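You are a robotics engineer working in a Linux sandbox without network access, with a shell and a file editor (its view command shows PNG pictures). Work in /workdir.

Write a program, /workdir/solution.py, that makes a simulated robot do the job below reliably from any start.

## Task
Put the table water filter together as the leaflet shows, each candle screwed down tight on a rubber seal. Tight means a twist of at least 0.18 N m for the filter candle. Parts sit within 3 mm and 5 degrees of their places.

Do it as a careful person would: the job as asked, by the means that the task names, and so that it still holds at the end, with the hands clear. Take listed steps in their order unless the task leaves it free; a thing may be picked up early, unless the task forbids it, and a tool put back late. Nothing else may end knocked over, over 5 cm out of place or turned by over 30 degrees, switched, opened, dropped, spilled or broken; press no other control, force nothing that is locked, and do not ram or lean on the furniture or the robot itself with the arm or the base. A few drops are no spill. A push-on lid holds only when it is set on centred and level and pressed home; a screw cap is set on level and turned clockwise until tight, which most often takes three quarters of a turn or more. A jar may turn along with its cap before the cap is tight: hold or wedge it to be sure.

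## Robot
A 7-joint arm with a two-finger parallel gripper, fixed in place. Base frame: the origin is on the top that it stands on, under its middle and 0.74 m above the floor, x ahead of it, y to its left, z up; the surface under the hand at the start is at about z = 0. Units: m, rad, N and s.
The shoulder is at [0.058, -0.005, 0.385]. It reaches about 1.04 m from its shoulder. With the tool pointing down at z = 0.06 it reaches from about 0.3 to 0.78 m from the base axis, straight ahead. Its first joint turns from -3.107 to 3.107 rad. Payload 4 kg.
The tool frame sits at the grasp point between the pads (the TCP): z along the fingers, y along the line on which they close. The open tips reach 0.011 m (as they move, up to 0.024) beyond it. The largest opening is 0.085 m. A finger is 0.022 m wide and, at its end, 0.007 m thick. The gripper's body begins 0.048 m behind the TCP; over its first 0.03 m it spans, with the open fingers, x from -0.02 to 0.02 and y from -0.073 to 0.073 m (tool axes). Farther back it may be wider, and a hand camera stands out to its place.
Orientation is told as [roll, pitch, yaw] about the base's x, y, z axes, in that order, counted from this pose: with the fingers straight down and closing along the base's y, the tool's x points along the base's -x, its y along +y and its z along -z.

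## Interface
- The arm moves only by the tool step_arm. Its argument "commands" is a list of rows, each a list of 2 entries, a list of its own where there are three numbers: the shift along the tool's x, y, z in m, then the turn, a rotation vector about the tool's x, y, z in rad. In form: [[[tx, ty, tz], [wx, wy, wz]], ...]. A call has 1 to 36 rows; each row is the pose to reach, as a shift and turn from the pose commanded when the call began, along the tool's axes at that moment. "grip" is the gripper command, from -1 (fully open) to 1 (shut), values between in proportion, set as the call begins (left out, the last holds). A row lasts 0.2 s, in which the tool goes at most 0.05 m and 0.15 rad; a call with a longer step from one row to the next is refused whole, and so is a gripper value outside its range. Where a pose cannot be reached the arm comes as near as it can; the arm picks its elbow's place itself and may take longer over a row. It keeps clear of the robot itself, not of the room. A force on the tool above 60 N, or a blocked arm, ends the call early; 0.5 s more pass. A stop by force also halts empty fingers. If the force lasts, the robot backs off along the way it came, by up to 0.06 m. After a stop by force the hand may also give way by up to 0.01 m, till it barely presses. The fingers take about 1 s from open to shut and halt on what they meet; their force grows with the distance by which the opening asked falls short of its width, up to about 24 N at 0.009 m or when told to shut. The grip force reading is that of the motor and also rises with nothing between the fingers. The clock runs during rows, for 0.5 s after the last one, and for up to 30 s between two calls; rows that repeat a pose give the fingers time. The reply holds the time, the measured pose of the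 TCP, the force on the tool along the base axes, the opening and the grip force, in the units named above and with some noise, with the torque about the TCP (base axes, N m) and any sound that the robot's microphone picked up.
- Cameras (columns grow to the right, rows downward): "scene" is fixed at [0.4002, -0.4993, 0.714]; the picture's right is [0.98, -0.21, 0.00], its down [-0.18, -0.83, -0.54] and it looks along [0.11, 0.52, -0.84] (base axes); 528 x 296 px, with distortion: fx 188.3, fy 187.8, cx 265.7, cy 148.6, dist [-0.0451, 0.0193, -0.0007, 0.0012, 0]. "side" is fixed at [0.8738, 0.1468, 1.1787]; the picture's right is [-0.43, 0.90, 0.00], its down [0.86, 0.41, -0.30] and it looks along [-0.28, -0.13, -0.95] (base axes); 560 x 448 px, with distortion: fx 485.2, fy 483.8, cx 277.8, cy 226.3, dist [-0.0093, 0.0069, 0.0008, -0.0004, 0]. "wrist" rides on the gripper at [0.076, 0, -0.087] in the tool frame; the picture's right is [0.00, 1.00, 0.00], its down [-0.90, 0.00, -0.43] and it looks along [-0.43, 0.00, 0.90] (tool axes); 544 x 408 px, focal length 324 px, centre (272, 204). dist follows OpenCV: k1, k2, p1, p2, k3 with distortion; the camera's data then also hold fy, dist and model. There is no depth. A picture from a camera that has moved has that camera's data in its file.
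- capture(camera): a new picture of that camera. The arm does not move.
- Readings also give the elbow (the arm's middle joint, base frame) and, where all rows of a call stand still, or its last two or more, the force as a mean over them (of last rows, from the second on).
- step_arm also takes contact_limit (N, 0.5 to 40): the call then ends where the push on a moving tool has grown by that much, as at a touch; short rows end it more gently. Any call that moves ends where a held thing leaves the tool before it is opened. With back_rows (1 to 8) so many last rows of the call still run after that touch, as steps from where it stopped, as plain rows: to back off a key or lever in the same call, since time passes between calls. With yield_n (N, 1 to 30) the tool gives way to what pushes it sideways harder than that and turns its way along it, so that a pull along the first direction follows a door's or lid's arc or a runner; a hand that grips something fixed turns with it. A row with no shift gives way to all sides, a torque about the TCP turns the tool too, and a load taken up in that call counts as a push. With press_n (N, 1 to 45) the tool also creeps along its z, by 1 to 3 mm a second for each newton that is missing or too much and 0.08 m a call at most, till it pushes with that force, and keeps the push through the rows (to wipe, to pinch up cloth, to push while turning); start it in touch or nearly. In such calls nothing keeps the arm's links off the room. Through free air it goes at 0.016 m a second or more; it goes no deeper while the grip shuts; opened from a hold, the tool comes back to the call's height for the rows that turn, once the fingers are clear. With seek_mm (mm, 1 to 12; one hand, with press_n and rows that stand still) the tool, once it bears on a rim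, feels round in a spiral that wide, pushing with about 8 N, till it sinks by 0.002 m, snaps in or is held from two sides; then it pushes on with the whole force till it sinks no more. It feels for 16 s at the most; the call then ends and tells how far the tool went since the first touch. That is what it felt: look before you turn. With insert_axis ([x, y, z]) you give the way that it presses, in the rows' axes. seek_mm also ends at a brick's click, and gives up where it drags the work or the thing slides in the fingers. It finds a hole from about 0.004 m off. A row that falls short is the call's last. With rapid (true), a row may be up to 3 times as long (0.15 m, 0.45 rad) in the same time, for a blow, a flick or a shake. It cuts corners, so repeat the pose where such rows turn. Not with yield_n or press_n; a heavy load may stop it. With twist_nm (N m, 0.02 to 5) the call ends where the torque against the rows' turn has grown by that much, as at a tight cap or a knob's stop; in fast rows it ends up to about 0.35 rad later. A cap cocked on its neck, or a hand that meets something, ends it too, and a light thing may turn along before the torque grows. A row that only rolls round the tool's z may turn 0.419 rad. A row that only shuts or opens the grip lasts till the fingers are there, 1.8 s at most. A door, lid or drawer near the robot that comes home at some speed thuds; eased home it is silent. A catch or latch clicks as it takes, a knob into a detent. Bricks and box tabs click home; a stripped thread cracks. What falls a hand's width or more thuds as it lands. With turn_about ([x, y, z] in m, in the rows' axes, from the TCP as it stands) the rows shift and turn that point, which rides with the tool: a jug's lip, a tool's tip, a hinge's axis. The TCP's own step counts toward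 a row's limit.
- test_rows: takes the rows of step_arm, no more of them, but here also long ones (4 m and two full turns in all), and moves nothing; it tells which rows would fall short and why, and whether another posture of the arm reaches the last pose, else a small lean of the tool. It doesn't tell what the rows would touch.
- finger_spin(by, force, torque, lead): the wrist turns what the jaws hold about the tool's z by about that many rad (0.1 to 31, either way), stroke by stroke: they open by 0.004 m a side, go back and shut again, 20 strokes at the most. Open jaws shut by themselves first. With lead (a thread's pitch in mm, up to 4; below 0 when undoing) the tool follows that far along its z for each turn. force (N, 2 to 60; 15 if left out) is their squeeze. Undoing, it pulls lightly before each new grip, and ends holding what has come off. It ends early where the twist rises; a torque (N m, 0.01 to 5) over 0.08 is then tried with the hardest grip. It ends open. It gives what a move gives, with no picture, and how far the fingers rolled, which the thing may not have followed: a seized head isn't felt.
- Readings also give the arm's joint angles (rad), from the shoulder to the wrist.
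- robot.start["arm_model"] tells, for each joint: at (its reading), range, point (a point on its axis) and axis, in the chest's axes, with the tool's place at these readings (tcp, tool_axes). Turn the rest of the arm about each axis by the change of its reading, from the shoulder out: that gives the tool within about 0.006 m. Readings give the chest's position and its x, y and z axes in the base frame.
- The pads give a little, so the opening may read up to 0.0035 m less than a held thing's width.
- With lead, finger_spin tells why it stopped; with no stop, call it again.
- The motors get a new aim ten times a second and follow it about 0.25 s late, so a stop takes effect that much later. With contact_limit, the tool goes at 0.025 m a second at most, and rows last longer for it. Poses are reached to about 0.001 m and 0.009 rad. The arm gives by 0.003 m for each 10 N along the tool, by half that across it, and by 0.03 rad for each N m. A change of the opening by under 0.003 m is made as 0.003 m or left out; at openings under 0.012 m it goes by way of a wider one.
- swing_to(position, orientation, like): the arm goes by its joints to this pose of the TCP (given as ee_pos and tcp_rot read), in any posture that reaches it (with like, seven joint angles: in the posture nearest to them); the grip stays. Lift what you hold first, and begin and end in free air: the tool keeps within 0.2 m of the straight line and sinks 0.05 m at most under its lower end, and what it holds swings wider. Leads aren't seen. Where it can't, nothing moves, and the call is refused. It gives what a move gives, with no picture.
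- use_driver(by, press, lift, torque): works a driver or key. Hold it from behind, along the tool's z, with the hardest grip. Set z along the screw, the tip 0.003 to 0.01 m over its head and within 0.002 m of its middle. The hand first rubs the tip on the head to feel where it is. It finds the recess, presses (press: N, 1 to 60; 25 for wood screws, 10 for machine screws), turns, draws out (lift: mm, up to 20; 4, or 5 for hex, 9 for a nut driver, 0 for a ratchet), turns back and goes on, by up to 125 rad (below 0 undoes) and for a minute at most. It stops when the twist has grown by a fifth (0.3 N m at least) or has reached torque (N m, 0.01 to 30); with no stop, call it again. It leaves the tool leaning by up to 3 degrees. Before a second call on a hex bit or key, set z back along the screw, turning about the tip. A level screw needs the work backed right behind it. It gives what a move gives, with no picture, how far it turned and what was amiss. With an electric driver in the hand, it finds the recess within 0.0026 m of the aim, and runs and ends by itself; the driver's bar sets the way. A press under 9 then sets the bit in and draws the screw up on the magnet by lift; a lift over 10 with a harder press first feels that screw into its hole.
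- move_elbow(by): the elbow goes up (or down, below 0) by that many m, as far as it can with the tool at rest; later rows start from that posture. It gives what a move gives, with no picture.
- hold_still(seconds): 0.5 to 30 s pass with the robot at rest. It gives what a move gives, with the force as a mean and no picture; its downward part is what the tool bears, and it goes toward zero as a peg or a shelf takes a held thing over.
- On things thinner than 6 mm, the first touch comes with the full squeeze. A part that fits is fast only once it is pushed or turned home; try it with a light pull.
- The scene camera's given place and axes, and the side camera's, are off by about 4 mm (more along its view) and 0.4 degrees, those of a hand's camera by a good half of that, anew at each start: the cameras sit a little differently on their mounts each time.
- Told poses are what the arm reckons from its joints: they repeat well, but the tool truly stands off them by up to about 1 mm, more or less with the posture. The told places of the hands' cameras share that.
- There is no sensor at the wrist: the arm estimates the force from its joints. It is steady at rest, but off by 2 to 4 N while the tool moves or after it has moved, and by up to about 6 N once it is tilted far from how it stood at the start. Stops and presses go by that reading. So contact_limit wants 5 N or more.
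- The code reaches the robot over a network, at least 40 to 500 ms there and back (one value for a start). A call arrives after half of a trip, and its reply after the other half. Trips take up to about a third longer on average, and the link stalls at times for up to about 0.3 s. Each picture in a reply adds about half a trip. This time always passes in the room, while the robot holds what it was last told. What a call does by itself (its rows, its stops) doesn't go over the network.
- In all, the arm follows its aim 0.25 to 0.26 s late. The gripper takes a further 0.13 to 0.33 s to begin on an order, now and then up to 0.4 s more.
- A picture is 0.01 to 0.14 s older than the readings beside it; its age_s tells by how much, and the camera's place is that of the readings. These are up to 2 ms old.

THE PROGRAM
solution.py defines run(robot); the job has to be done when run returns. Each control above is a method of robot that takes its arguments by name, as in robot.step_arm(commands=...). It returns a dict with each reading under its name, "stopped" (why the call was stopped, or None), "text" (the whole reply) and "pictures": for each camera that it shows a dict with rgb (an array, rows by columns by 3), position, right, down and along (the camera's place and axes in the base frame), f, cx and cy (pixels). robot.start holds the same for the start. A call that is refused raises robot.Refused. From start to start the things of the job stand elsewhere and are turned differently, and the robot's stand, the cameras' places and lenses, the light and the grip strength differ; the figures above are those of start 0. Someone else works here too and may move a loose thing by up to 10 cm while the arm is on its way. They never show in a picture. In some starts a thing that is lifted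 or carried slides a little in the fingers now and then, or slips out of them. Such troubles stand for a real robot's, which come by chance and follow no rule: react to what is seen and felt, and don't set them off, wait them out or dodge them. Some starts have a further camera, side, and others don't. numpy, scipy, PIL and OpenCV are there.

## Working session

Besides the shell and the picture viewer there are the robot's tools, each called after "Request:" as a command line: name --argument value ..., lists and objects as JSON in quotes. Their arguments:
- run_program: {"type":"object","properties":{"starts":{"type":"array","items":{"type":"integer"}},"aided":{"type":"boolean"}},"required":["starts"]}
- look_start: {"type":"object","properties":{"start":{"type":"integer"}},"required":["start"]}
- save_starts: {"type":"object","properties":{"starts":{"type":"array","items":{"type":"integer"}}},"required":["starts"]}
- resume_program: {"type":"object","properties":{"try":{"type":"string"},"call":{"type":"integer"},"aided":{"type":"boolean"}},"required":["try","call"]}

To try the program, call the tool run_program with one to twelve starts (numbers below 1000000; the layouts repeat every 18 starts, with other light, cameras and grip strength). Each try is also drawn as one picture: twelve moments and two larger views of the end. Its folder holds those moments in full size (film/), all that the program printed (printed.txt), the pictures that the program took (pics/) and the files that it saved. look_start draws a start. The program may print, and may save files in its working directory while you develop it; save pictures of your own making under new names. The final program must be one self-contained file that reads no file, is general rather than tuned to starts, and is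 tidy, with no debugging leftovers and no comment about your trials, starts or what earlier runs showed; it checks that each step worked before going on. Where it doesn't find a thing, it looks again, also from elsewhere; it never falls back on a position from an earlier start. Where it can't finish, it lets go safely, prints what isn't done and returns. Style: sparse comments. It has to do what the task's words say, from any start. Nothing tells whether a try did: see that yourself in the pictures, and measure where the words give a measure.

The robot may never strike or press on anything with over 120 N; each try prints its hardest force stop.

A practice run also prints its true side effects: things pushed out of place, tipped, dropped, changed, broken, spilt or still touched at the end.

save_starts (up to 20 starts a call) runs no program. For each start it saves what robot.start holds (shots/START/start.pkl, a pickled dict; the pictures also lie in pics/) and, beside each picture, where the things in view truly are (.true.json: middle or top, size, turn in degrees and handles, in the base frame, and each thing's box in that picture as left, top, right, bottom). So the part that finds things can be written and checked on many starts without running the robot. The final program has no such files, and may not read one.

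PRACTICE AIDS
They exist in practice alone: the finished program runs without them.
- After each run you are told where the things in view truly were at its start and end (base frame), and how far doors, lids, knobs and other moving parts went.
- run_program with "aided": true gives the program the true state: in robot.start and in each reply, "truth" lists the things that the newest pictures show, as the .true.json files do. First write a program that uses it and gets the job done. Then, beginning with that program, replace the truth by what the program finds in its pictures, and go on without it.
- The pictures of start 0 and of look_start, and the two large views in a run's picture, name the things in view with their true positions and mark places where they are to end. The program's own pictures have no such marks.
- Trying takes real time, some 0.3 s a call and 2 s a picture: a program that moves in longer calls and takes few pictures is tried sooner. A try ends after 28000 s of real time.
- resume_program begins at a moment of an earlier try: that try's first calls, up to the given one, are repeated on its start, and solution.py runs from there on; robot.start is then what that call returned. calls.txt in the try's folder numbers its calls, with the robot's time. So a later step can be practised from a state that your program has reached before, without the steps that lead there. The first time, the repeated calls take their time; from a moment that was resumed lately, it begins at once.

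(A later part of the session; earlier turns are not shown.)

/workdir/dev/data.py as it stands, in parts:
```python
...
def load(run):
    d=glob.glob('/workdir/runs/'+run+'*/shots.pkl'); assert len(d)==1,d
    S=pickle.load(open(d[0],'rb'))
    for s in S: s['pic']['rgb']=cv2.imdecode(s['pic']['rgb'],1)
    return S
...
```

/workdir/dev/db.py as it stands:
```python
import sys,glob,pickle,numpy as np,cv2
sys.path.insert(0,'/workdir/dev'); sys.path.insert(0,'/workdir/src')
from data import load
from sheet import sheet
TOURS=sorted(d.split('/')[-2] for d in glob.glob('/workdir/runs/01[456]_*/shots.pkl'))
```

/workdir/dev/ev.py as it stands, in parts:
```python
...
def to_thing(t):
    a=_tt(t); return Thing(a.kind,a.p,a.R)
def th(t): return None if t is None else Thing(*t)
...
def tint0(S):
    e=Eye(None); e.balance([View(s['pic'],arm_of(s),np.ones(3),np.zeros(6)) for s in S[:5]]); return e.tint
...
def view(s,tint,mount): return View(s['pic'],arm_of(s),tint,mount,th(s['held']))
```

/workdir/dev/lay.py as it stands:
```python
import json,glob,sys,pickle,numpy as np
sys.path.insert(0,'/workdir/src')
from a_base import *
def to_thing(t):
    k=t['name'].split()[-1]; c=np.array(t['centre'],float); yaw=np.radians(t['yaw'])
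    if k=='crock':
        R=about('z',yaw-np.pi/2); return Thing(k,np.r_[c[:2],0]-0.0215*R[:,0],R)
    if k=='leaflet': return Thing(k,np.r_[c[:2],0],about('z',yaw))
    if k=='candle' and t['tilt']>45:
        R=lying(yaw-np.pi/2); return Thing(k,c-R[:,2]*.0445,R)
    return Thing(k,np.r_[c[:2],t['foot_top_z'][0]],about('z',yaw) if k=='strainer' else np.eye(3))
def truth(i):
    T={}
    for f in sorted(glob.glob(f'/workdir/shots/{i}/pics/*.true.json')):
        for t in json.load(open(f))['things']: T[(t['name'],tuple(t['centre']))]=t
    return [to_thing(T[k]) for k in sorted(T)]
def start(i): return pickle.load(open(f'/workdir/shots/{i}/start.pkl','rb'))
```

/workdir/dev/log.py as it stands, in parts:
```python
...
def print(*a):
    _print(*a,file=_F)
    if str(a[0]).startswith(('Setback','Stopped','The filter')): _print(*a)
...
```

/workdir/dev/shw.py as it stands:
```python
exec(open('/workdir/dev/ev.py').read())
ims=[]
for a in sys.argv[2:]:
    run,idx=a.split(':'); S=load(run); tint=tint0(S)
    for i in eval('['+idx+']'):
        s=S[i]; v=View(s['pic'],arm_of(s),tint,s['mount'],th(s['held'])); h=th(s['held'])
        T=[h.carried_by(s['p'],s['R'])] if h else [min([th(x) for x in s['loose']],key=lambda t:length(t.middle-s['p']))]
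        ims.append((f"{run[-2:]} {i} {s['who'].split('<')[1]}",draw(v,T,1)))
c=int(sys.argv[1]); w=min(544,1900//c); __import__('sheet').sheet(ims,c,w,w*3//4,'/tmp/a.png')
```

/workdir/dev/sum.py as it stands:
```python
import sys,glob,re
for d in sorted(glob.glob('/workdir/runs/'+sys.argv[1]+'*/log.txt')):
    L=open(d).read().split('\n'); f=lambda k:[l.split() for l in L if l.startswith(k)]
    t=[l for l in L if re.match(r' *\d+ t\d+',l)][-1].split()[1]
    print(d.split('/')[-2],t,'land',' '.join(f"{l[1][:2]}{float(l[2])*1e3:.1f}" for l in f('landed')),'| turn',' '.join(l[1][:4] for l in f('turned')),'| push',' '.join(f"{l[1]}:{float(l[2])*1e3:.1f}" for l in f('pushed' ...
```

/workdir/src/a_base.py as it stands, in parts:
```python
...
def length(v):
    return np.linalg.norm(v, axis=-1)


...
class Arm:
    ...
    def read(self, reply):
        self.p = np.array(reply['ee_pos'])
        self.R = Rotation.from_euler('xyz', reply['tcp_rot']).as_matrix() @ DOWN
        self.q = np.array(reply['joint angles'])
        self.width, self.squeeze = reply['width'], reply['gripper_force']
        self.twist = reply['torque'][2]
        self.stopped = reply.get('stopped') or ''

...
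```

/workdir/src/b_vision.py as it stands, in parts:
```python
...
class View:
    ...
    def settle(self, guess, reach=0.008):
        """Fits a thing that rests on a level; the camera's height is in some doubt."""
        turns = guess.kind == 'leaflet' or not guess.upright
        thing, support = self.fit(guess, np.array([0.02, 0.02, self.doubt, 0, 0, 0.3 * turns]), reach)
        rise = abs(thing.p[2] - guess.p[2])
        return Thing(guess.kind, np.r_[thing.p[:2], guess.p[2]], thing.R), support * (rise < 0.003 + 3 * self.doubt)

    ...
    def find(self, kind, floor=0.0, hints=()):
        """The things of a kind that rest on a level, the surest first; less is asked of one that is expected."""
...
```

Request:
run_program --starts '[21,23,25,29,30,31,34,35]' --aided true

```text
start 21: the program ran to its end; ended at 803 s after 409 calls; force stops 0; side effects: none; picture: runs/019_start21/film.png
truly, at the start (base frame, m): rubber seal middle [0.408, 0.27, 0.004], turned 31.0 degrees; rubber seal middle [0.317, -0.102, 0.004], turned -10.0 degrees; rubber seal middle [0.535, 0.19, 0.004], turned -75.0 degrees; filter drum middle [0.3, 0.095, 0.061], turned 138.0 degrees; silt strainer middle [0.53, -0.293, 0.011], turned -140.0 degrees; filter lid middle [0.15, 0.246, 0.017], turned -32.0 degrees; filter candle middle [0.631, -0.149, 0.023], turned 147.0 degrees; filter candle middle [0.695, -0.387, 0.023], turned -57.0 degrees; filter candle middle [0.708, -0.237, 0.023], turned -29.0 degrees; filter crock middle [0.482, -0.041, 0.06], turned 135.0 degrees; filter leaflet middle [0.289, -0.367, 0.133], turned 135.0 degrees
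truly, at the end (base frame, m): rubber seal middle [0.456, -0.012, 0.104], turned -10.0 degrees; rubber seal middle [0.512, -0.069, 0.104], turned 60.0 degrees; rubber seal middle [0.435, -0.089, 0.104], turned -140.0 degrees; filter drum middle [0.467, -0.056, 0.161], turned 152.0 degrees; silt strainer middle [0.467, -0.057, 0.215], turned -44.0 degrees; filter lid middle [0.468, -0.056, 0.235], turned -57.0 degrees; filter candle middle [0.434, -0.089, 0.152], turned 125.0 degrees; filter candle middle [0.511, -0.068, 0.152], turned -46.0 degrees; filter candle middle [0.455, -0.012, 0.152], turned -29.0 degrees; filter crock middle [0.482, -0.041, 0.06], turned 135.0 degrees
The filter is put together.

start 23: the program ran to its end; ended at 839 s after 403 calls; force stops 0; side effects: none; picture: runs/019_start23/film.png
truly, at the start (base frame, m): rubber seal middle [0.377, 0.129, 0.004], turned 161.0 degrees; rubber seal middle [0.465, 0.151, 0.004], turned -166.0 degrees; rubber seal middle [0.567, 0.242, 0.004], turned -144.0 degrees; filter drum middle [0.311, -0.037, 0.061], turned 149.0 degrees; silt strainer middle [0.667, -0.426, 0.011], turned 127.0 degrees; filter lid middle [0.237, 0.236, 0.017], turned 154.0 degrees; filter candle middle [0.711, -0.241, 0.023], turned -41.0 degrees; filter candle middle [0.811, -0.32, 0.023], turned 110.0 degrees; filter candle middle [0.77, -0.138, 0.023], turned -114.0 degrees
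truly, at the end (base frame, m): rubber seal middle [0.582, -0.14, 0.104], turned 109.0 degrees; rubber seal middle [0.528, -0.081, 0.104], turned 154.0 degrees; rubber seal middle [0.504, -0.158, 0.104], turned 144.0 degrees; filter drum middle [0.538, -0.127, 0.161], turned -168.0 degrees; silt strainer middle [0.539, -0.127, 0.215], turned 134.0 degrees; filter lid middle [0.538, -0.127, 0.235], turned 85.0 degrees; filter candle middle [0.504, -0.157, 0.152], turned 144.0 degrees; filter candle middle [0.581, -0.139, 0.152], turned 144.0 degrees; filter candle middle [0.527, -0.081, 0.152], turned -12.0 degrees; filter crock middle [0.553, -0.111, 0.06], turned 133.0 degrees
Setback: the strainer did not find its seat
The filter is put together.

start 25: the program ran to its end; ended at 1069 s after 535 calls; force stops 0; side effects: none; picture: runs/019_start25/film.png
truly, at the start (base frame, m): rubber seal middle [0.611, 0.14, 0.004], turned -54.0 degrees; rubber seal middle [0.426, 0.254, 0.004], turned -16.0 degrees; rubber seal middle [0.551, 0.101, 0.004], turned -12.0 degrees; filter drum middle [0.303, 0.115, 0.061], turned 131.0 degrees; silt strainer middle [0.589, -0.295, 0.011], turned 124.0 degrees; filter lid middle [0.173, 0.32, 0.017], turned 125.0 degrees; filter candle middle [0.785, -0.077, 0.023], turned 41.0 degrees; filter candle middle [0.663, -0.124, 0.023], turned 20.0 degrees; filter candle middle [0.773, -0.228, 0.023], turned -20.0 degrees; filter crock middle [0.482, -0.041, 0.06], turned 135.0 degrees
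truly, at the end (base frame, m): rubber seal middle [0.458, -0.011, 0.104], turned -75.0 degrees; rubber seal middle [0.431, -0.086, 0.104], turned -35.0 degrees; rubber seal middle [0.509, -0.073, 0.104], turned -61.0 degrees; filter drum middle [0.466, -0.057, 0.161], turned 141.0 degrees; silt strainer middle [0.467, -0.057, 0.215], turned 129.0 degrees; filter lid middle [0.465, -0.057, 0.235], turned 69.0 degrees; filter candle middle [0.458, -0.012, 0.152], turned 27.0 degrees; filter candle middle [0.43, -0.086, 0.152], turned -11.0 degrees; filter candle middle [0.509, -0.073, 0.152], turned -10.0 degrees; filter crock middle [0.482, -0.043, 0.06], turned 130.0 degrees
Setback: the candle is not in the hand
Setback: the candle is not in the hand
Setback: the candle is not in the hand
Setback: the lid is not in the hand
The filter is put together.

start 29: the program ran to its end; ended at 858 s after 389 calls; force stops 0; side effects: none; picture: runs/019_start29/film.png
truly, at the start (base frame, m): rubber seal middle [0.275, 0.151, 0.004], turned 136.0 degrees; rubber seal middle [0.241, 0.09, 0.004], turned -166.0 degrees; rubber seal middle [0.117, -0.368, 0.004], turned 156.0 degrees; filter drum middle [0.318, -0.268, 0.061], turned -129.0 degrees; silt strainer middle [0.685, 0.111, 0.011], turned -107.0 degrees; filter lid middle [-0.041, -0.277, 0.017], turned 121.0 degrees; filter candle middle [0.34, 0.202, 0.023], turned 86.0 degrees; filter candle middle [0.453, 0.171, 0.023], turned -12.0 degrees; filter candle middle [0.496, 0.304, 0.023], turned -30.0 degrees; filter crock middle [0.395, -0.013, 0.06], turned -135.0 degrees; filter leaflet middle [0.771, -0.179, 0.133], turned -139.0 degrees
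truly, at the end (base frame, m): rubber seal middle [0.367, -0.04, 0.104], turned 98.0 degrees; rubber seal middle [0.423, 0.016, 0.104], turned 167.0 degrees; rubber seal middle [0.443, -0.061, 0.104], turned 177.0 degrees; filter drum middle [0.411, -0.029, 0.161], turned -68.0 degrees; silt strainer middle [0.411, -0.029, 0.215], turned -135.0 degrees; filter lid middle [0.411, -0.029, 0.235], turned -144.0 degrees; filter candle middle [0.443, -0.061, 0.152], turned -35.0 degrees; filter candle middle [0.422, 0.016, 0.152], turned 16.0 degrees; filter candle middle [0.366, -0.04, 0.152], turned -18.0 degrees; filter crock middle [0.395, -0.013, 0.06], turned -135.0 degrees
The filter is put together.

start 30: the program ran to its end; ended at 863 s after 412 calls; force stops 0; side effects: none; picture: runs/019_start30/film.png
truly, at the start (base frame, m): rubber seal middle [0.256, 0.176, 0.004], turned -130.0 degrees; rubber seal middle [0.32, -0.098, 0.004], turned -167.0 degrees; rubber seal middle [0.638, 0.111, 0.004], turned -93.0 degrees; filter drum middle [0.377, 0.106, 0.061], turned 125.0 degrees; silt strainer middle [0.618, -0.259, 0.011], turned 136.0 degrees; filter lid middle [0.151, 0.27, 0.017], turned -127.0 degrees; filter candle middle [0.711, -0.137, 0.023], turned -136.0 degrees; filter candle middle [0.793, -0.014, 0.023], turned 84.0 degrees; filter candle middle [0.791, -0.352, 0.023], turned -36.0 degrees; filter leaflet middle [0.481, -0.414, 0.133], turned 136.0 degrees; filter crock middle [0.553, -0.041, 0.06], turned 135.0 degrees
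truly, at the end (base frame, m): rubber seal middle [0.58, -0.073, 0.104], turned 106.0 degrees; rubber seal middle [0.529, -0.012, 0.104], turned -151.0 degrees; rubber seal middle [0.502, -0.087, 0.104], turned -138.0 degrees; filter drum middle [0.536, -0.057, 0.161], turned 121.0 degrees; silt strainer middle [0.536, -0.057, 0.215], turned 130.0 degrees; filter lid middle [0.535, -0.058, 0.235], turned 157.0 degrees; filter candle middle [0.502, -0.087, 0.152], turned -47.0 degrees; filter candle middle [0.58, -0.072, 0.152], turned 132.0 degrees; filter candle middle [0.528, -0.012, 0.152], turned -33.0 degrees; filter crock middle [0.553, -0.043, 0.06], turned 131.0 degrees
The filter is put together.

start 31: the program ran to its end; ended at 1068 s after 576 calls; force stops 0; side effects: none; picture: runs/019_start31/film.png
truly, at the start (base frame, m): rubber seal middle [0.46, 0.238, 0.004], turned -138.0 degrees; rubber seal middle [0.281, -0.099, 0.004], turned 124.0 degrees; rubber seal middle [0.47, 0.392, 0.004], turned -38.0 degrees; filter drum middle [0.232, 0.198, 0.061], turned 98.0 degrees; silt strainer middle [0.526, -0.238, 0.011], turned -26.0 degrees; filter lid middle [0.129, 0.446, 0.017], turned 24.0 degrees; filter candle middle [0.561, 0.137, 0.023], turned 109.0 degrees; filter candle middle [0.672, 0.073, 0.023], turned -48.0 degrees; filter candle middle [0.747, -0.1, 0.023], turned -100.0 degrees; filter crock middle [0.411, 0.03, 0.06], turned 135.0 degrees
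truly, at the end (base frame, m): rubber seal middle [0.364, -0.018, 0.104], turned 176.0 degrees; rubber seal middle [0.441, 0.002, 0.104], turned 178.0 degrees; rubber seal middle [0.385, 0.059, 0.104], turned 161.0 degrees; filter drum middle [0.396, 0.014, 0.161], turned -7.0 degrees; silt strainer middle [0.395, 0.014, 0.215], turned -46.0 degrees; filter lid middle [0.395, 0.014, 0.235], turned -55.0 degrees; filter candle middle [0.441, 0.002, 0.152], turned 173.0 degrees; filter candle middle [0.364, -0.018, 0.152], turned 37.0 degrees; filter candle middle [0.384, 0.059, 0.152], turned 12.0 degrees; filter crock middle [0.411, 0.03, 0.06], turned 135.0 degrees
Setback: the seal is not in the hand
Setback: the candle is not in the hand
Setback: the lid is not in the hand
The filter is put together.

start 34: the program ran to its end; ended at 2327 s after 1164 calls; force stops 0; side effects: none; picture: runs/019_start34/film.png
truly, at the start (base frame, m): rubber seal middle [0.644, 0.383, 0.004], turned -159.0 degrees; rubber seal middle [0.233, 0.358, 0.004], turned 68.0 degrees; rubber seal middle [0.516, 0.364, 0.004], turned 131.0 degrees; filter drum middle [0.245, 0.096, 0.061], turned 178.0 degrees; silt strainer middle [0.857, 0.18, 0.011], turned 136.0 degrees; filter lid middle [0.076, 0.384, 0.017], turned 25.0 degrees; filter candle middle [0.3, 0.254, 0.023], turned -170.0 degrees; filter candle middle [0.633, 0.206, 0.023], turned 81.0 degrees; filter candle middle [0.615, 0.47, 0.023], turned -132.0 degrees; filter crock middle [0.47, 0.211, 0.06], turned 180.0 degrees; filter leaflet middle [0.705, -0.145, 0.133], turned 178.0 degrees
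truly, at the end (base frame, m): rubber seal middle [0.433, 0.215, 0.104], turned 165.0 degrees; rubber seal middle [0.512, 0.207, 0.104], turned 29.0 degrees; rubber seal middle [0.464, 0.142, 0.104], turned 132.0 degrees; filter drum middle [0.245, 0.096, 0.061], turned 178.0 degrees; silt strainer middle [0.857, 0.18, 0.011], turned 136.0 degrees; filter lid middle [0.076, 0.384, 0.017], turned 25.0 degrees; filter candle middle [0.464, 0.142, 0.152], turned 158.0 degrees; filter candle middle [0.28, 0.4, 0.023], turned 106.0 degrees; filter candle middle [0.432, 0.215, 0.152], turned 172.0 degrees; filter crock middle [0.471, 0.209, 0.06], turned 174.0 degrees
Setback: the candle could not be taken up
Setback: the candle could not be taken up
Setback: the candle could not be taken up
Setback: the candle could not be taken up
Setback: the candle could not be taken up
Setback: the candle could not be taken up
Setback: the candle could not be taken up
Setback: the candle could not be taken up
Setback: the candle could not be taken up
Setback: the candle could not be taken up
Stopped: too many setbacks. Not fitted: candle (1), drum (1), strainer (1), lid (1).

start 35: the program ran to its end; ended at 821 s after 387 calls; force stops 0; side effects: none; picture: runs/019_start35/film.png
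truly, at the start (base frame, m): rubber seal middle [0.575, 0.492, 0.004], turned -91.0 degrees; rubber seal middle [0.217, 0.384, 0.004], turned -143.0 degrees; rubber seal middle [0.329, 0.36, 0.004], turned -79.0 degrees; filter drum middle [0.242, 0.232, 0.061], turned 179.0 degrees; silt strainer middle [0.682, 0.134, 0.011], turned -85.0 degrees; filter lid middle [-0.034, 0.337, 0.017], turned -130.0 degrees; filter candle middle [0.34, 0.485, 0.023], turned 73.0 degrees; filter candle middle [0.863, 0.354, 0.023], turned 56.0 degrees; filter candle middle [0.664, 0.325, 0.023], turned 52.0 degrees; filter crock middle [0.47, 0.311, 0.06], turned 180.0 degrees
truly, at the end (base frame, m): rubber seal middle [0.511, 0.312, 0.104], turned -106.0 degrees; rubber seal middle [0.47, 0.244, 0.104], turned -165.0 degrees; rubber seal middle [0.431, 0.314, 0.104], turned -73.0 degrees; filter drum middle [0.47, 0.29, 0.161], turned -167.0 degrees; silt strainer middle [0.47, 0.29, 0.215], turned -1.0 degrees; filter lid middle [0.469, 0.29, 0.235], turned 153.0 degrees; filter candle middle [0.469, 0.244, 0.152], turned 37.0 degrees; filter candle middle [0.51, 0.312, 0.152], turned 16.0 degrees; filter candle middle [0.431, 0.313, 0.152], turned 147.0 degrees; filter crock middle [0.47, 0.311, 0.06], turned 179.0 degrees
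The filter is put together.
```

```bash
cd /workdir && python3 dev/sum.py 019; for s in 21 23 25 29 30 31 34 35; do echo "== $s $(grep -h '^leaflet' runs/019_start$s/log.txt | cut -c1-14)"; grep -h "^centre\|^release" runs/019_start$s/log.txt | awk '/^release/{printf "%s(%.2f %s) ", $2,$3,substr($4,1,1)} /^centre/{$1="";$2=""; printf "%s;", $0} END{print ""}' | sed -e 's/  */ /g' -e 's/ 0\. *\]/]/g' | cut -c1-700; done
```

```text
019_start21 t803/876 land se113.6 se112.2 se112.0 ca113.9 ca114.4 ca114.4 dr101.4 st204.0 li218.0 | turn 19.0 18.9 18.9 | push 25:-0.2 25:-0.2 25:-0.2 | conf min 0.76 9 | picks 9 searches 0 swingsplit 0
019_start23 t839/886 land se113.8 se112.6 se112.9 ca114.9 ca114.5 ca114.1 dr100.9 st200.3 st203.9 li217.7 | turn 18.9 18.9 18.9 | push 25:-0.7 40:-0.6 25:-0.7 | conf min 0.77 9 | picks 9 searches 1 swingsplit 0
019_start25 t1069/1084 land se111.6 se112.9 se113.5 ca114.6 ca114.2 ca114.6 dr101.3 st204.0 li218.0 | turn 19.0 19.0 19.0 | push 25:-0.2 25:-0.5 25:-0.3 | conf min 0.8 9 | picks 11 searches 5 swingsplit 0
019_start29 t858/866 land se111.7 se111.1 se112.7 ca114.3 ca115.2 ca114.7 dr100.4 st204.1 li217.7 | turn 18.9 19.0 19.0 | push 25:-0.3 25:-0.5 25:-0.4 | conf min 0.58 9 | picks 9 searches 0 swingsplit 0
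019_start30 t863/910 land se113.6 se113.3 se113.6 ca115.4 ca115.2 ca115.4 dr101.4 st204.8 li218.5 | turn 18.9 19.0 19.0 | push 25:-0.3 25:-0.4 40:-0.5 | conf min 0.67 9 | picks 9 searches 0 swingsplit 0
019_start31 t1067/1127 land se111.0 se112.1 se111.7 ca114.6 ca114.6 ca114.1 dr100.4 st204.0 li217.9 | turn 19.0 18.9 18.9 | push 25:-0.6 25:-0.7 25:-0.8 | conf min 0.76 9 | picks 12 searches 3 swingsplit 5
019_start34 t2326/1831 land se114.3 se113.1 se113.0 ca114.2 ca114.3 | turn 19.0 19.0 | push 25:-0.4 25:-0.3 40:-0.5 | conf min 0.88 5 | picks 5 searches 99 swingsplit 0
019_start35 t821/843 land se112.9 se113.4 se112.8 ca114.6 ca114.9 ca113.9 dr100.9 st204.2 li218.6 | turn 19.0 19.0 18.9 | push 25:-0.4 25:-0.7 25:-0.6 | conf min 0.81 9 | picks 9 searches 0 swingsplit 2
== 21 leaflet 0.8707
2.98(0.00 ) 0.94 [0.7 0.5];8.97(0.00 ) 0.96 [-0.2 0.];14.97(0.00 ) 0.96 [-0.1 0.1];18.95(0.44 F) 0.88 [-0.8 -0.4];19.05(0.41 T) 0.88 [-0. 0.1];3.0(0.00 ) 0.99 [0.3 0.3];9.0(0.00 ) 0.99 [0.2 0.2];15.0(0.00 ) 0.99 [-0.1 0.];17.13(0.29 F) 0.94 [-0.1 -0.9];18.95(0.60 T) 1.0 [-0.6 0.2];2.9(0.00 ) 0.97 [0.1 0.9];8.9(0.00 ) 0.96 [-0.1 -0.1];14.89(0.00 ) 0.99 [0.1 0.];18.19(0.27 F) 0.84 [-0.8 -0.7];18.97(0.76 T) 0.86 [-0.3 0.4];
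== 23 leaflet 0.4599
leaflet 0.4599
leaflet 0.4599
leaflet 0.4415
leaflet 0.4415
leaflet 0.74 [
3.0(0.00 ) 0.98 [ 0.5 -0.1];8.99(0.00 ) 0.97 [0.1 0.3];14.99(0.00 ) 0.97 [-0.2 0.1];18.98(0.41 T) 0.97 [-1.1 0.3];2.89(0.00 ) 0.97 [0.9 0.3];8.9(0.00 ) 0.93 [-0.2 -0.2];14.9(0.00 ) 0.96 [0.2 0.2];18.98(0.49 T) 0.93 [-0.9 0.];3.24(0.00 ) 0.97 [0.2 0.1];9.24(0.00 ) 0.97 [0.1 0.1];15.22(0.00 ) 0.97 [ 0. -0.1];18.99(0.74 T) 0.84 [-0.7 0.];
== 25 leaflet 0.9566
2.97(0.00 ) 0.98 [ 0.6 -0.];8.97(0.00 ) 0.98 [-0.2 -0.1];14.97(0.00 ) 0.98 [-0.5 0.2];18.17(0.01 F) 0.96 [-0.6 0.6];19.07(0.51 T) 0.88 [-1.7 0.8];2.97(0.00 ) 0.99 [ 0.2 -0.6];8.97(0.00 ) 1.0 [-0.1 0.1];14.97(0.00 ) 0.99 [ 0.2 -0.1];19.01(0.53 T) 0.97 [-0.3 0.7];3.0(0.00 ) 0.97 [ 0.4 -0.2];9.0(0.00 ) 0.93 [-0. -0.1];15.0(0.00 ) 0.97 [ 0.2 -0.];19.06(0.12 T) 0.83 [-1.4 -1.2];
== 29 leaflet 0.9487
2.91(0.00 ) 0.98 [ 0.1 -0.];8.91(0.00 ) 1.0 [-0. 0.1];14.9(0.00 ) 0.99 [-0.1 -0.];18.99(0.45 T) 0.94 [-0.2 0.3];3.0(0.00 ) 0.9 [ 0.8 -0.1];9.0(0.00 ) 0.84 [ 0. -0.2];14.99(0.00 ) 0.81 [-0.3 0.];19.01(0.44 T) 0.87 [-0.7 0.4];2.94(0.00 ) 0.97 [ 0.6 -0.2];8.94(0.00 ) 1.0 [-0. 0.];14.94(0.00 ) 0.97 [-0.1 0.1];19.01(0.55 T) 0.83 [-0.4 -0.];
== 30 leaflet 0.9 [ 
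2.94(0.00 ) 0.97 [0.8 0.5];8.94(0.00 ) 0.95 [-0.3 -0.1];14.95(0.00 ) 0.97 [-0.2 0.4];18.42(-0.06 F) 0.94 [-0.4 -0.4];18.99(0.51 T) 0.86 [-1.7 1.4];2.98(0.00 ) 0.97 [0.5 0.1];8.97(0.00 ) 0.9 [-0.1 0.1];14.97(0.00 ) 0.97 [-0.1 -0.2];16.02(0.16 F) 0.95 [-0.1 -0.1];19.03(0.56 T) 0.93 [0.7 0.1];3.01(0.00 ) 0.83 [0.6 0.2];9.01(0.00 ) 0.83 [ 0.1 -0.1];15.01(0.00 ) 0.93 [-0.2 -0.];19.02(0.51 T) 0.82 [-0.2 -0.4];
== 31 leaflet 0.9248
3.0(0.00 ) 1.0 [0.6 1.2];9.0(0.00 ) 0.99 [-0.2 -0.2];14.16(0.26 F) 0.92 [-0.4 -0.3];18.23(0.02 F) 0.98 [-0. -0.4];19.06(0.49 T) 0.92 [0.1 0.8];2.84(0.00 ) 0.97 [0.5 1.2];8.83(0.00 ) 0.98 [-0.2 -0.1];14.83(0.00 ) 0.98 [ 0. -0.1];18.97(0.58 T) 0.96 [-0.2 -0.9];1.54(0.15 F) 0.97 [-0.4 0.7];3.14(0.17 F) 0.98 [ 0.9 -0.8];7.54(0.00 ) 0.97 [-0.3 1.];13.54(0.00 ) 0.93 [0. 0.4];18.16(0.11 F) 0.97 [-0.4 -0.9];18.61(0.16 F) 0.9 [ 0.6 -0.2];18.97(0.66 T) 0.98 [0.1 0.1];
== 34 leaflet 0.9191
3.0(0.00 ) 0.94 [ 0.8 -0.1];9.0(0.00 ) 0.94 [-0. 0.];14.99(0.00 ) 0.93 [-0.1 -0.];19.04(0.41 T) 0.9 [-2.8 0.1];2.97(0.00 ) 0.97 [1.4 0.1];8.96(0.00 ) 0.98 [-0.1 0.2];14.97(0.00 ) 0.96 [-0.4 0.6];18.15(-0.10 F) 0.96 [-2. 0.6];19.06(0.48 T) 0.93 [2.1 0.3];
== 35 leaflet 0.8314
2.99(0.00 ) 0.9 [0.4 0.3];8.98(0.00 ) 0.88 [-0. 0.2];14.98(0.00 ) 0.87 [-0.1 -0.1];19.01(0.53 T) 0.95 [-0.2 -0.3];3.0(0.00 ) 0.98 [0.4 0.6];8.99(0.00 ) 0.97 [-0.1 -0.4];14.98(0.00 ) 0.99 [ 0.1 -0.1];19.04(0.41 T) 0.99 [-0. 0.1];2.9(0.00 ) 1.0 [0.1 0.5];8.9(0.00 ) 0.99 [ 0.1 -0.];14.9(0.00 ) 1.0 [0. 0.];18.98(0.41 T) 0.84 [-0.2 0.1];
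```

```bash
cd /workdir && awk '/confirm candle/{n++} n>=2' runs/019_start34/log.txt | head -60 | sed -e 's/q\[[^]]* \([-0-9.]*\)\]/q7 \1/' | cut -c1-170
```

```text
confirm candle 1.0 [ 0.4 -1.   0. ]
259 t512/540 swing_to<swing<travel n0 p[0.6308 0.2092 0.1648] q7 -0.5 F[-0.4 0.5 2.3] Tz0.03 w0.0661 g0.1 
260 picture 66 look<approach<pick
261 t518/544 step_arm<approach<pick n22 p[0.6322 0.2058 0.0804] q7 -0.5 F[-1.4 1.3 2.0] Tz0.07 w0.0661 g0.1 
262 picture 67 look<approach<pick
263 t522/546 step_arm<approach<pick n14 p[0.6324 0.2057 0.0246] q7 -0.49 F[-0.3 -0.3 1.6] Tz-0.04 w0.0661 g0.1 
264 t523/548 step_arm<grip<pick n1 p[0.6323 0.2058 0.0249] q7 -0.5 F[-0.9 -0.4 2.7] Tz-0.02 w0.0455 g41.9 
265 t525/549 step_arm<rise<pick n6 p[0.6331 0.2066 0.1642] q7 -0.5 F[0.0 -0.1 0.1] Tz-0.01 w0.0455 g41.9 
266 picture 68 look<check_hold<pick
in hand candle 0.992 [-0.6 -0.5 -0. ] [-0.  -1.2  0.1]
267 t528/553 swing_to<swing<travel n0 p[0.2786 0.3994 0.1649] q7 -0.84 F[-0.9 1.3 -0.4] Tz-0.17 w0.0455 g41.5 
268 picture 69 look<check_hold<set_down
in hand candle 0.9435483870967742 [0.3 0.  0.3] [ 0.  -0.6 -0.1]
269 t536/560 step_arm<set_down<fetch n32 p[0.2807 0.3991 0.0348] q7 -0.86 F[-1.0 0.6 1.4] Tz0.0 w0.0455 g42.1 
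270 t537/561 step_arm<set_down<fetch n4 p[0.2805 0.3985 0.0259] q7 -0.85 F[-0.9 0.0 1.2] Tz-0.08 w0.0455 g41.7 stopped in row 4: the force on the tool changed by as much 
271 t538/562 step_arm<grip<let_go n1 p[0.2801 0.3994 0.0259] q7 -0.86 F[-0.4 1.0 1.7] Tz-0.07 w0.0664 g0.0 
272 t540/564 step_arm<rise<let_go n6 p[0.2792 0.399 0.1665] q7 -0.84 F[-1.1 -0.9 1.4] Tz-0.08 w0.0664 g0.1 
273 picture 70 look<set_down<fetch
274 t542/565 swing_to<swing<travel n0 p[0.2789 0.3988 0.2405] q7 -0.84 F[-0.4 -0.8 0.0] Tz-0.12 w0.0664 g0.0 
275 t546/567 swing_to<swing<travel n0 p[0.3359 0.4149 0.1654] q7 -0.47 F[2.4 -1.7 0.0] Tz-0.43 w0.0664 g0.0 
276 picture 71 look<approach<pick
277 t551/571 step_arm<approach<pick n23 p[0.304 0.405 0.081] q7 -0.41 F[-0.6 -2.3 0.1] Tz-0.32 w0.0664 g0.1 
278 picture 72 look<approach<pick
279 t553/573 step_arm<pick<fetch n5 p[0.336 0.4145 0.1662] q7 -0.47 F[0.9 -1.9 0.0] Tz-0.58 w0.0664 g0.0 
280 t554/573 step_arm<grip<travel n1 p[0.3356 0.4147 0.1661] q7 -0.47 F[0.5 -1.9 0.1] Tz-0.57 w0.0853 g0.1 
281 t558/575 swing_to<swing<travel n0 p[0.2893 0.4145 0.3639] q7 -0.02 F[0.0 -0.6 1.7] Tz-0.06 w0.0853 g0.0 
282 picture 73 look<views<search
283 t560/577 step_arm<grip<travel n1 p[0.2895 0.4147 0.3639] q7 -0.02 F[0.0 -0.5 1.8] Tz-0.07 w0.0664 g0.1 
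284 t564/579 swing_to<swing<travel n0 p[0.3366 0.4155 0.1656] q7 -0.47 F[0.3 -2.6 -0.6] Tz-0.57 w0.0664 g0.1 
285 picture 74 look<approach<pick
286 t569/583 step_arm<approach<pick n23 p[0.3041 0.4054 0.0801] q7 -0.4 F[1.8 -2.1 0.1] Tz-0.39 w0.0664 g0.0 
287 picture 75 look<approach<pick
288 t571/585 step_arm<pick<fetch n5 p[0.3361 0.415 0.1673] q7 -0.46 F[0.0 -0.7 0.7] Tz-0.27 w0.0664 g0.0 
289 t573/585 step_arm<grip<travel n1 p[0.3357 0.4149 0.1669] q7 -0.46 F[0.2 -0.8 1.3] Tz-0.27 w0.0853 g0.0 
290 t576/587 swing_to<swing<travel n0 p[0.2901 0.4149 0.3646] q7 -0.02 F[-2.4 0.9 1.0] Tz-0.27 w0.0853 g0.0 
291 picture 76 look<views<search
292 t578/589 step_arm<grip<travel n1 p[0.2903 0.415 0.3643] q7 -0.02 F[-2.4 0.9 1.2] Tz-0.27 w0.0664 g0.0 
293 t582/591 swing_to<swing<travel n0 p[0.3369 0.4157 0.1656] q7 -0.46 F[1.2 -1.2 1.6] Tz-0.44 w0.0664 g0.2 
294 picture 77 look<approach<pick
295 t588/594 step_arm<approach<pick n23 p[0.3023 0.4052 0.0803] q7 -0.4 F[1.2 -0.9 2.3] Tz-0.29 w0.0664 g0.0 
296 picture 78 look<approach<pick
297 t589/596 step_arm<pick<fetch n5 p[0.3377 0.415 0.1662] q7 -0.47 F[0.7 -1.6 1.6] Tz-0.56 w0.0664 g0.1 
298 t591/596 step_arm<grip<travel n1 p[0.3376 0.415 0.1663] q7 -0.47 F[0.7 -1.4 2.1] Tz-0.52 w0.0853 g0.0 
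299 t594/598 swing_to<swing<travel n0 p[0.2898 0.4144 0.3637] q7 -0.02 F[-1.5 1.4 0.2] Tz-0.08 w0.0853 g0.0 
300 picture 79 look<views<search
301 t596/601 step_arm<grip<travel n1 p[0.2898 0.4144 0.3637] q7 -0.02 F[-1.5 1.4 0.1] Tz-0.06 w0.0664 g0.0 
302 t600/602 swing_to<swing<travel n0 p[0.3369 0.4156 0.1659] q7 -0.46 F[1.3 -1.6 1.1] Tz-0.4 w0.0664 g0.1 
303 picture 80 look<approach<pick
304 t606/606 step_arm<approach<pick n24 p[0.3027 0.4044 0.0807] q7 -0.41 F[-0.8 -2.3 0.8] Tz-0.34 w0.0664 g0.1 
305 picture 81 look<approach<pick
306 t608/608 step_arm<pick<fetch n5 p[0.338 0.4158 0.1657] q7 -0.47 F[1.1 -1.3 -1.9] Tz-0.35 w0.0664 g0.1 
307 t609/608 step_arm<grip<travel n1 p[0.3378 0.4158 0.1657] q7 -0.47 F[0.9 -1.4 -1.7] Tz-0.34 w0.0853 g0.0 
308 t612/610 swing_to<swing<travel n0 p[0.29 0.4149 0.365] q7 -0.02 F[-0.8 -0.4 -0.4] Tz-0.02 w0.0853 g0.0 
309 picture 82 look<views<search
310 t614/612 step_arm<grip<travel n1 p[0.2902 0.4149 0.3644] q7 -0.02 F[-0.8 -0.3 -0.4] Tz-0.01 w0.0664 g0.0 
311 t618/614 swing_to<swing<travel n0 p[0.3368 0.4149 0.1653] q7 -0.46 F[1.1 -0.9 -0.8] Tz-0.15 w0.0664 g0.0 
312 picture 83 look<approach<pick
313 t623/617 step_arm<approach<pick n23 p[0.3033 0.4057 0.0816] q7 -0.4 F[0.2 -1.1 0.9] Tz-0.36 w0.0664 g0.1 
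314 picture 84 look<approach<pick
315 t625/619 step_arm<pick<fetch n5 p[0.3374 0.4146 0.1659] q7 -0.46 F[1.9 -1.4 -0.3] Tz-0.34 w0.0664 g0.0 
```

```bash
cd /workdir && python3 dev/shw.py 3 019_start34:71,72,75 019_start23:5,7,9; cat > /tmp/u.py <<'E'
exec(open('/workdir/dev/ev.py').read())
np.set_printoptions(suppress=True,precision=3,linewidth=200)
S=load('019_start34'); tint=tint0(S)
for i in (71,72,75,78):
    s=S[i]; v=view(s,tint,s['mount']); L=[th(x) for x in s['loose'] if x[0]=='candle'][0]
    T=[to_thing(t) for t in s['truth'] if 'candle' in t['name']]; t=min(T,key=lambda t:length(t.middle-L.middle))
    print(i,'known err',(L.middle-t.middle)*1e3)
    for r in (.003,.008):
        f,sup=v.settle(L,r); print('   ',r,round(sup,2),(f.middle-t.middle)*1e3,np.degrees(np.arccos(min(1,f.R[:,2]@L.R[:,2]))))
    print('   find',[(round(f.support,2),(f.middle-t.middle)*1e3) for f in v.find('candle',0.0,[L])])
E
python3 /tmp/u.py; grep -n "^leaflet" -B3 runs/019_start23/log.txt | cut -c1-140 | head -30
```

```text
71 known err [ 0.309 -0.499  0.   ]
    0.003 0.7 [ 1.522 -0.427  0.   ] 0.32450834438321413
    0.008 0.7 [ 1.523 -0.427  0.   ] 0.3239274946257572
   find [(np.float64(0.85), array([ 1.522, -0.427,  0.   ]))]
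72 known err [ 1.522 -0.427  0.   ]
    0.003 0.09 [ 0.838 -0.36   0.   ] 0.18805534952178762
    0.008 0.09 [ 0.838 -0.36   0.   ] 0.18784267065907134
   find []
75 known err [ 1.605 -0.824 -0.   ]
    0.003 0.09 [ 0.171 -0.381 -0.   ] 0.20275438419509278
    0.008 0.09 [ 0.172 -0.381 -0.   ] 0.20240112272025285
   find []
78 known err [ 1.222 -0.685 -0.   ]
    0.003 0.09 [ 0.644 -0.404 -0.   ] 0.16201854371122068
    0.008 0.09 [ 0.611 -0.412 -0.   ] 0.16433692256226778
   find []
9-  9 picture 3 look<views<survey
10- 10 t17/12 swing_to<swing<travel n0 p[0.3608 0.0006 0.5008] q[-0.02 -0.17 -0.02 1.72 -0.0 1.4 0.0] F[-0.8 -0.5 1.7] Tz0.06 w0.0853 g0.0 
11- 11 picture 4 look<views<survey
12:leaflet 0.45990564860795674 [ 0.45301429 -0.53899189  0.        ] 139.37490668338833
13- 12 t25/20 swing_to<swing<travel n0 p[0.1694 0.336 0.4036] q[1.13 0.04 -0.08 1.83 -0.05 1.15 0.37] F[-0.2 0.1 1.0] Tz0.06 w0.0853 g0.1 
14- 13 picture 5 look<views<survey
15:leaflet 0.45990564860795674 [ 0.45301429 -0.53899189  0.        ] 139.37490668338833
16- 14 t31/31 swing_to<swing<travel n0 p[0.4212 0.4213 0.4118] q[0.88 0.35 0.0 1.47 0.04 0.97 -0.11] F[0.9 0.6 0.6] Tz-0.02 w0.0853 g0.1 
17- 15 picture 6 look<views<survey
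18:leaflet 0.45990564860795674 [ 0.45301429 -0.53899189  0.        ] 139.37490668338833
19- 16 t39/40 swing_to<swing<travel n0 p[0.4904 0.0795 0.4204] q[0.22 0.18 0.02 1.62 0.04 1.16 -0.22] F[-0.2 0.1 -0.2] Tz0.01 w0.0853 g0.1 
20- 17 picture 7 look<views<survey
21:leaflet 0.4415898438503868 [ 0.45301429 -0.53899189  0.        ] 139.37490668338833
22- 18 t48/52 swing_to<swing<travel n0 p[0.8385 -0.0003 0.4054] q[-0.0 0.75 0.0 0.93 -0.0 0.84 0.0] F[-1.0 1.3 0.2] Tz0.01 w0.0853 g0.2 
23- 19 picture 8 look<views<survey
24:leaflet 0.4415898438503868 [ 0.45301429 -0.53899189  0.        ] 139.37490668338833
25- 20 t56/63 swing_to<swing<travel n0 p[0.548 -0.3339 0.4421] q[-0.57 0.42 0.02 1.27 0.03 1.09 -0.12] F[0.1 0.8 -0.4] Tz-0.01 w0.0853 g0.0 
26- 21 picture 9 look<views<survey
27:leaflet 0.74 [ 0.4510497  -0.53633856  0.        ] 139.35826425279976
```

View /tmp/a.png

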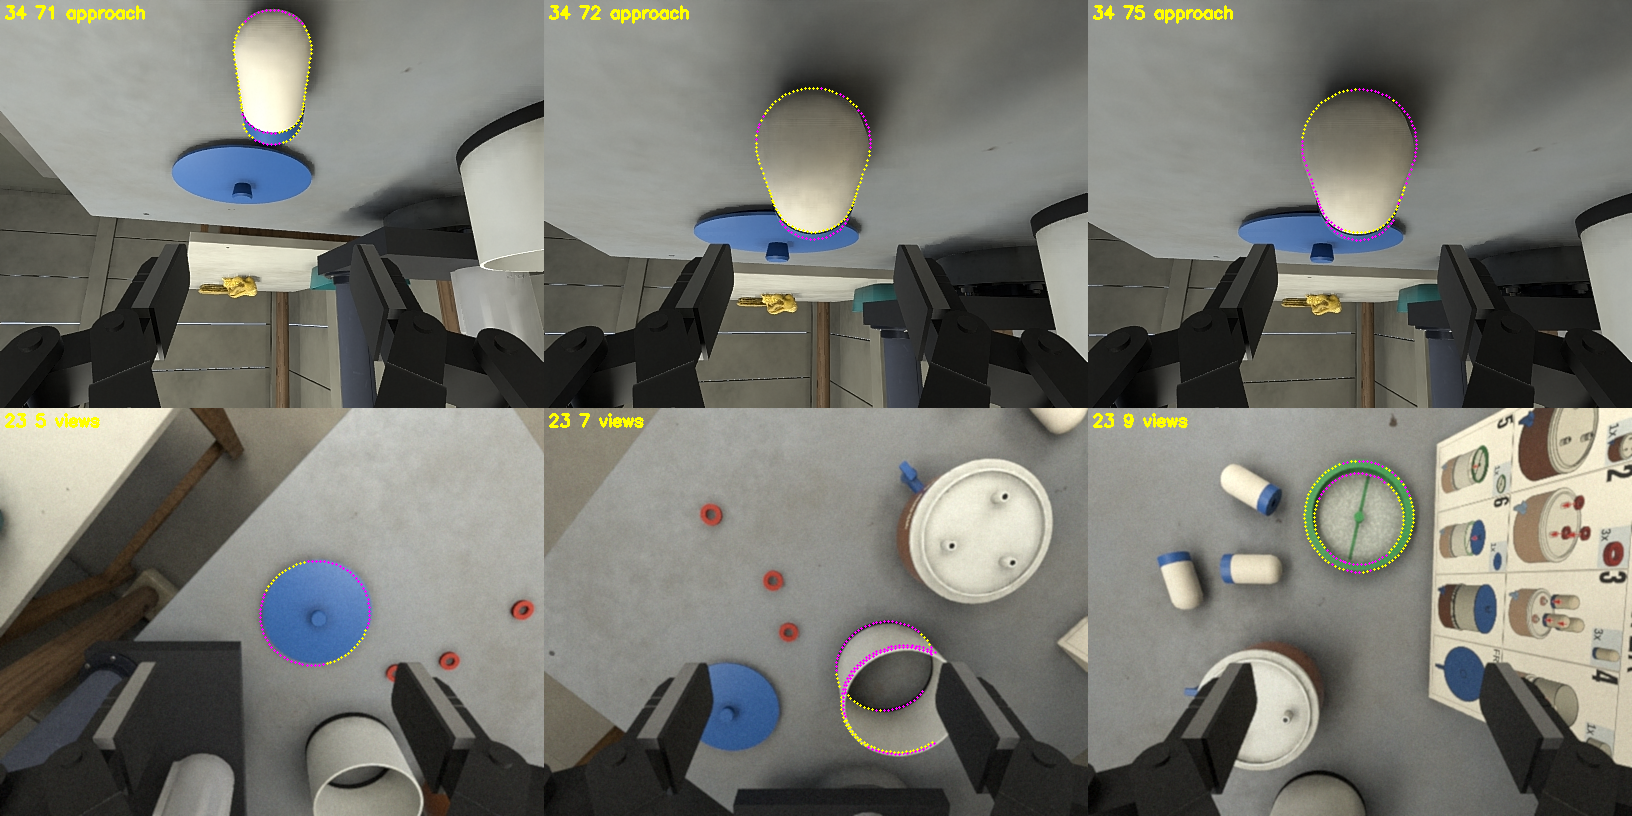

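```bash
cd /workdir && f(){ sed -e 's/q\[[^]]* \([-0-9.]*\)\]/q7 \1/' | cut -c1-175; }; grep -B14 -A22 "Setback: the strainer" runs/019_start23/log.txt | f; for s in 25 31; do echo == $s; grep -B9 "^Setback" runs/019_start$s/log.txt | grep "left the tool\|check_hold<\|Setback" | f; done
```

```text
365 t782/827 step_arm<rise<pick n6 p[0.6655 -0.4247 0.173] q7 0.02 F[-0.5 0.9 -0.3] Tz0.06 w0.0159 g39.3 
366 picture 104 look<check_hold<pick
in hand strainer 0.9962962962962963 [-0.1  0.   0.3] [-0.1 -0.1 -0. ]
367 t783/829 swing_to<swing<travel n0 p[0.6553 -0.4174 0.2375] q7 0.02 F[-0.2 -0.5 -2.2] Tz0.05 w0.0159 g38.8 
368 t786/832 swing_to<swing<travel n0 p[0.5369 -0.1259 0.3259] q7 -0.31 F[0.0 -1.1 0.1] Tz0.1 w0.0159 g38.8 
369 picture 105 look<check_hold<land
in hand strainer 0.9962825278810409 [-0.   0.1 -0.1] [-0.1 -0.1 -0. ]
370 t789/835 step_arm<land<fit n11 p[0.5364 -0.1264 0.2843] q7 -0.3 F[0.4 0.3 0.5] Tz0.08 w0.0159 g38.7 
371 picture 106 look<check_hold<land
in hand strainer 0.9962962962962963 [ 0.3  0.1 -0.1] [ 0.1  0.1 -1. ]
372 t791/837 step_arm<land<fit n6 p[0.5368 -0.126 0.2627] q7 -0.32 F[-1.0 0.2 0.3] Tz0.13 w0.0159 g38.2 
373 t793/840 step_arm<land<fit n8 p[0.5368 -0.1262 0.2333] q7 -0.33 F[-1.6 -0.2 1.1] Tz0.29 w0.0159 g38.1 
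landed strainer 0.20030093092444984 False
374 t795/843 step_arm<rise<land n6 p[0.5368 -0.1259 0.3723] q7 -0.3 F[0.3 0.1 -0.7] Tz0.01 w0.0159 g38.9 
Setback: the strainer did not find its seat
375 t796/845 swing_to<swing<travel n0 p[0.5367 -0.1255 0.3249] q7 -0.3 F[-1.5 -0.1 -0.6] Tz0.19 w0.0159 g38.5 
376 picture 107 look<check_hold<land
in hand strainer 0.9925650557620818 [ 0.9  0.  -3.6] [-0.1 -0.1 -0. ]
377 t799/848 step_arm<land<fit n11 p[0.536 -0.1262 0.2812] q7 -0.33 F[-1.2 -0.1 -0.3] Tz0.17 w0.0159 g38.7 
378 picture 108 look<check_hold<land
in hand strainer 0.996268656716418 [ 0.2 -0.2 -0.2] [ 0. -0.  0.]
379 t801/850 step_arm<land<fit n6 p[0.5363 -0.126 0.2596] q7 -0.31 F[-0.3 -0.3 -0.3] Tz0.1 w0.0159 g38.9 
380 t804/855 step_arm<land<fit n9 p[0.5369 -0.1261 0.2329] q7 -0.32 F[-0.6 -0.5 -0.1] Tz0.19 w0.0159 g39.1 stopped in row 9: the force on the tool changed by as much as was as
landed strainer 0.2038557680037799 True
381 t805/857 step_arm<grip<let_go n1 p[0.5369 -0.1261 0.2329] q7 -0.32 F[-0.5 -0.5 0.0] Tz0.16 w0.0404 g0.1 
382 t807/858 step_arm<rise<let_go n6 p[0.5361 -0.1257 0.3737] q7 -0.29 F[-1.0 -0.7 -0.3] Tz0.2 w0.0404 g0.1 
383 picture 109 look<looks_at_seat<confirm
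confirm strainer 1.0 [ 0.9 -0.2  0. ]
384 t808/859 step_arm<grip<travel n1 p[0.5359 -0.1256 0.3732] q7 -0.29 F[-0.9 -0.8 -0.3] Tz0.21 w0.0504 g0.1 
385 t812/861 swing_to<swing<travel n0 p[0.2384 0.2381 0.1836] q7 -0.02 F[-0.3 -1.7 0.5] Tz0.08 w0.0504 g0.0 
386 picture 110 look<approach<pick
387 t818/865 step_arm<approach<pick n25 p[0.239 0.2381 0.0841] q7 -0.04 F[-0.4 -0.3 -0.8] Tz0.12 w0.0504 g0.1 
388 picture 111 look<approach<pick
389 t821/867 step_arm<approach<pick n11 p[0.2382 0.2372 0.0439] q7 -0.04 F[-0.6 -0.2 -0.7] Tz0.03 w0.0504 g0.1 
390 picture 112 look<approach<pick
bottom lid 1.0 [ 0. -0.  0.]
391 t822/868 step_arm<grip<pick n1 p[0.2384 0.2374 0.0441] q7 -0.04 F[-0.4 0.0 0.6] Tz0.08 w0.0252 g38.7 
== 25
220 t425/419 step_arm<rise<pick n6 p[0.6402 -0.1189 0.2146] q7 -0.51 F[-0.6 -0.9 -0.8] Tz-0.03 w0.0236 g1.2 stopped in row 6: the held thing left the tool; the commanded pose 
Setback: the candle is not in the hand
318 t643/646 step_arm<rise<pick n6 p[0.593 -0.1198 0.1436] q7 -0.38 F[0.0 -0.9 0.1] Tz-0.1 w0.0124 g0.9 stopped in row 5: the held thing left the tool; the commanded pose is n
Setback: the candle is not in the hand
331 t672/668 step_arm<rise<pick n6 p[0.5954 -0.111 0.1674] q7 -0.35 F[-0.7 0.0 -0.7] Tz-0.25 w0.0264 g0.4 stopped in row 6: the held thing left the tool; the commanded pose is
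Setback: the candle is not in the hand
509 picture 132 look<check_hold<pick
511 t1033/1053 swing_to<swing<travel n0 p[0.3869 0.1994 0.2864] q7 -0.07 F[-0.5 -1.4 -0.9] Tz-0.07 w0.0 g31.6 stopped: the held thing left the tool; the commanded pose is now 
Setback: the lid is not in the hand
== 31
 31 picture 13 look<check_hold<pick
 32 t75/60 swing_to<swing<travel n0 p[0.4958 0.2335 0.1889] q7 0.36 F[0.6 -1.5 0.3] Tz0.17 w0.0272 g0.2 heard: thud | stopped: the held thing left the tool; the commanded pose
Setback: the seal is not in the hand
348 t685/690 step_arm<rise<pick n6 p[0.4405 0.3582 0.204] q7 0.5 F[0.0 1.3 1.0] Tz0.22 w0.0192 g1.5 stopped in row 6: the held thing left the tool; the commanded pose is now t
Setback: the candle is not in the hand
547 t1029/1094 step_arm<rise<pick n6 p[0.1287 0.4463 0.1546] q7 0.02 F[-1.4 1.6 -1.4] Tz0.12 w0.0 g19.3 stopped in row 6: the held thing left the tool; the commanded pose is n
Setback: the lid is not in the hand
```

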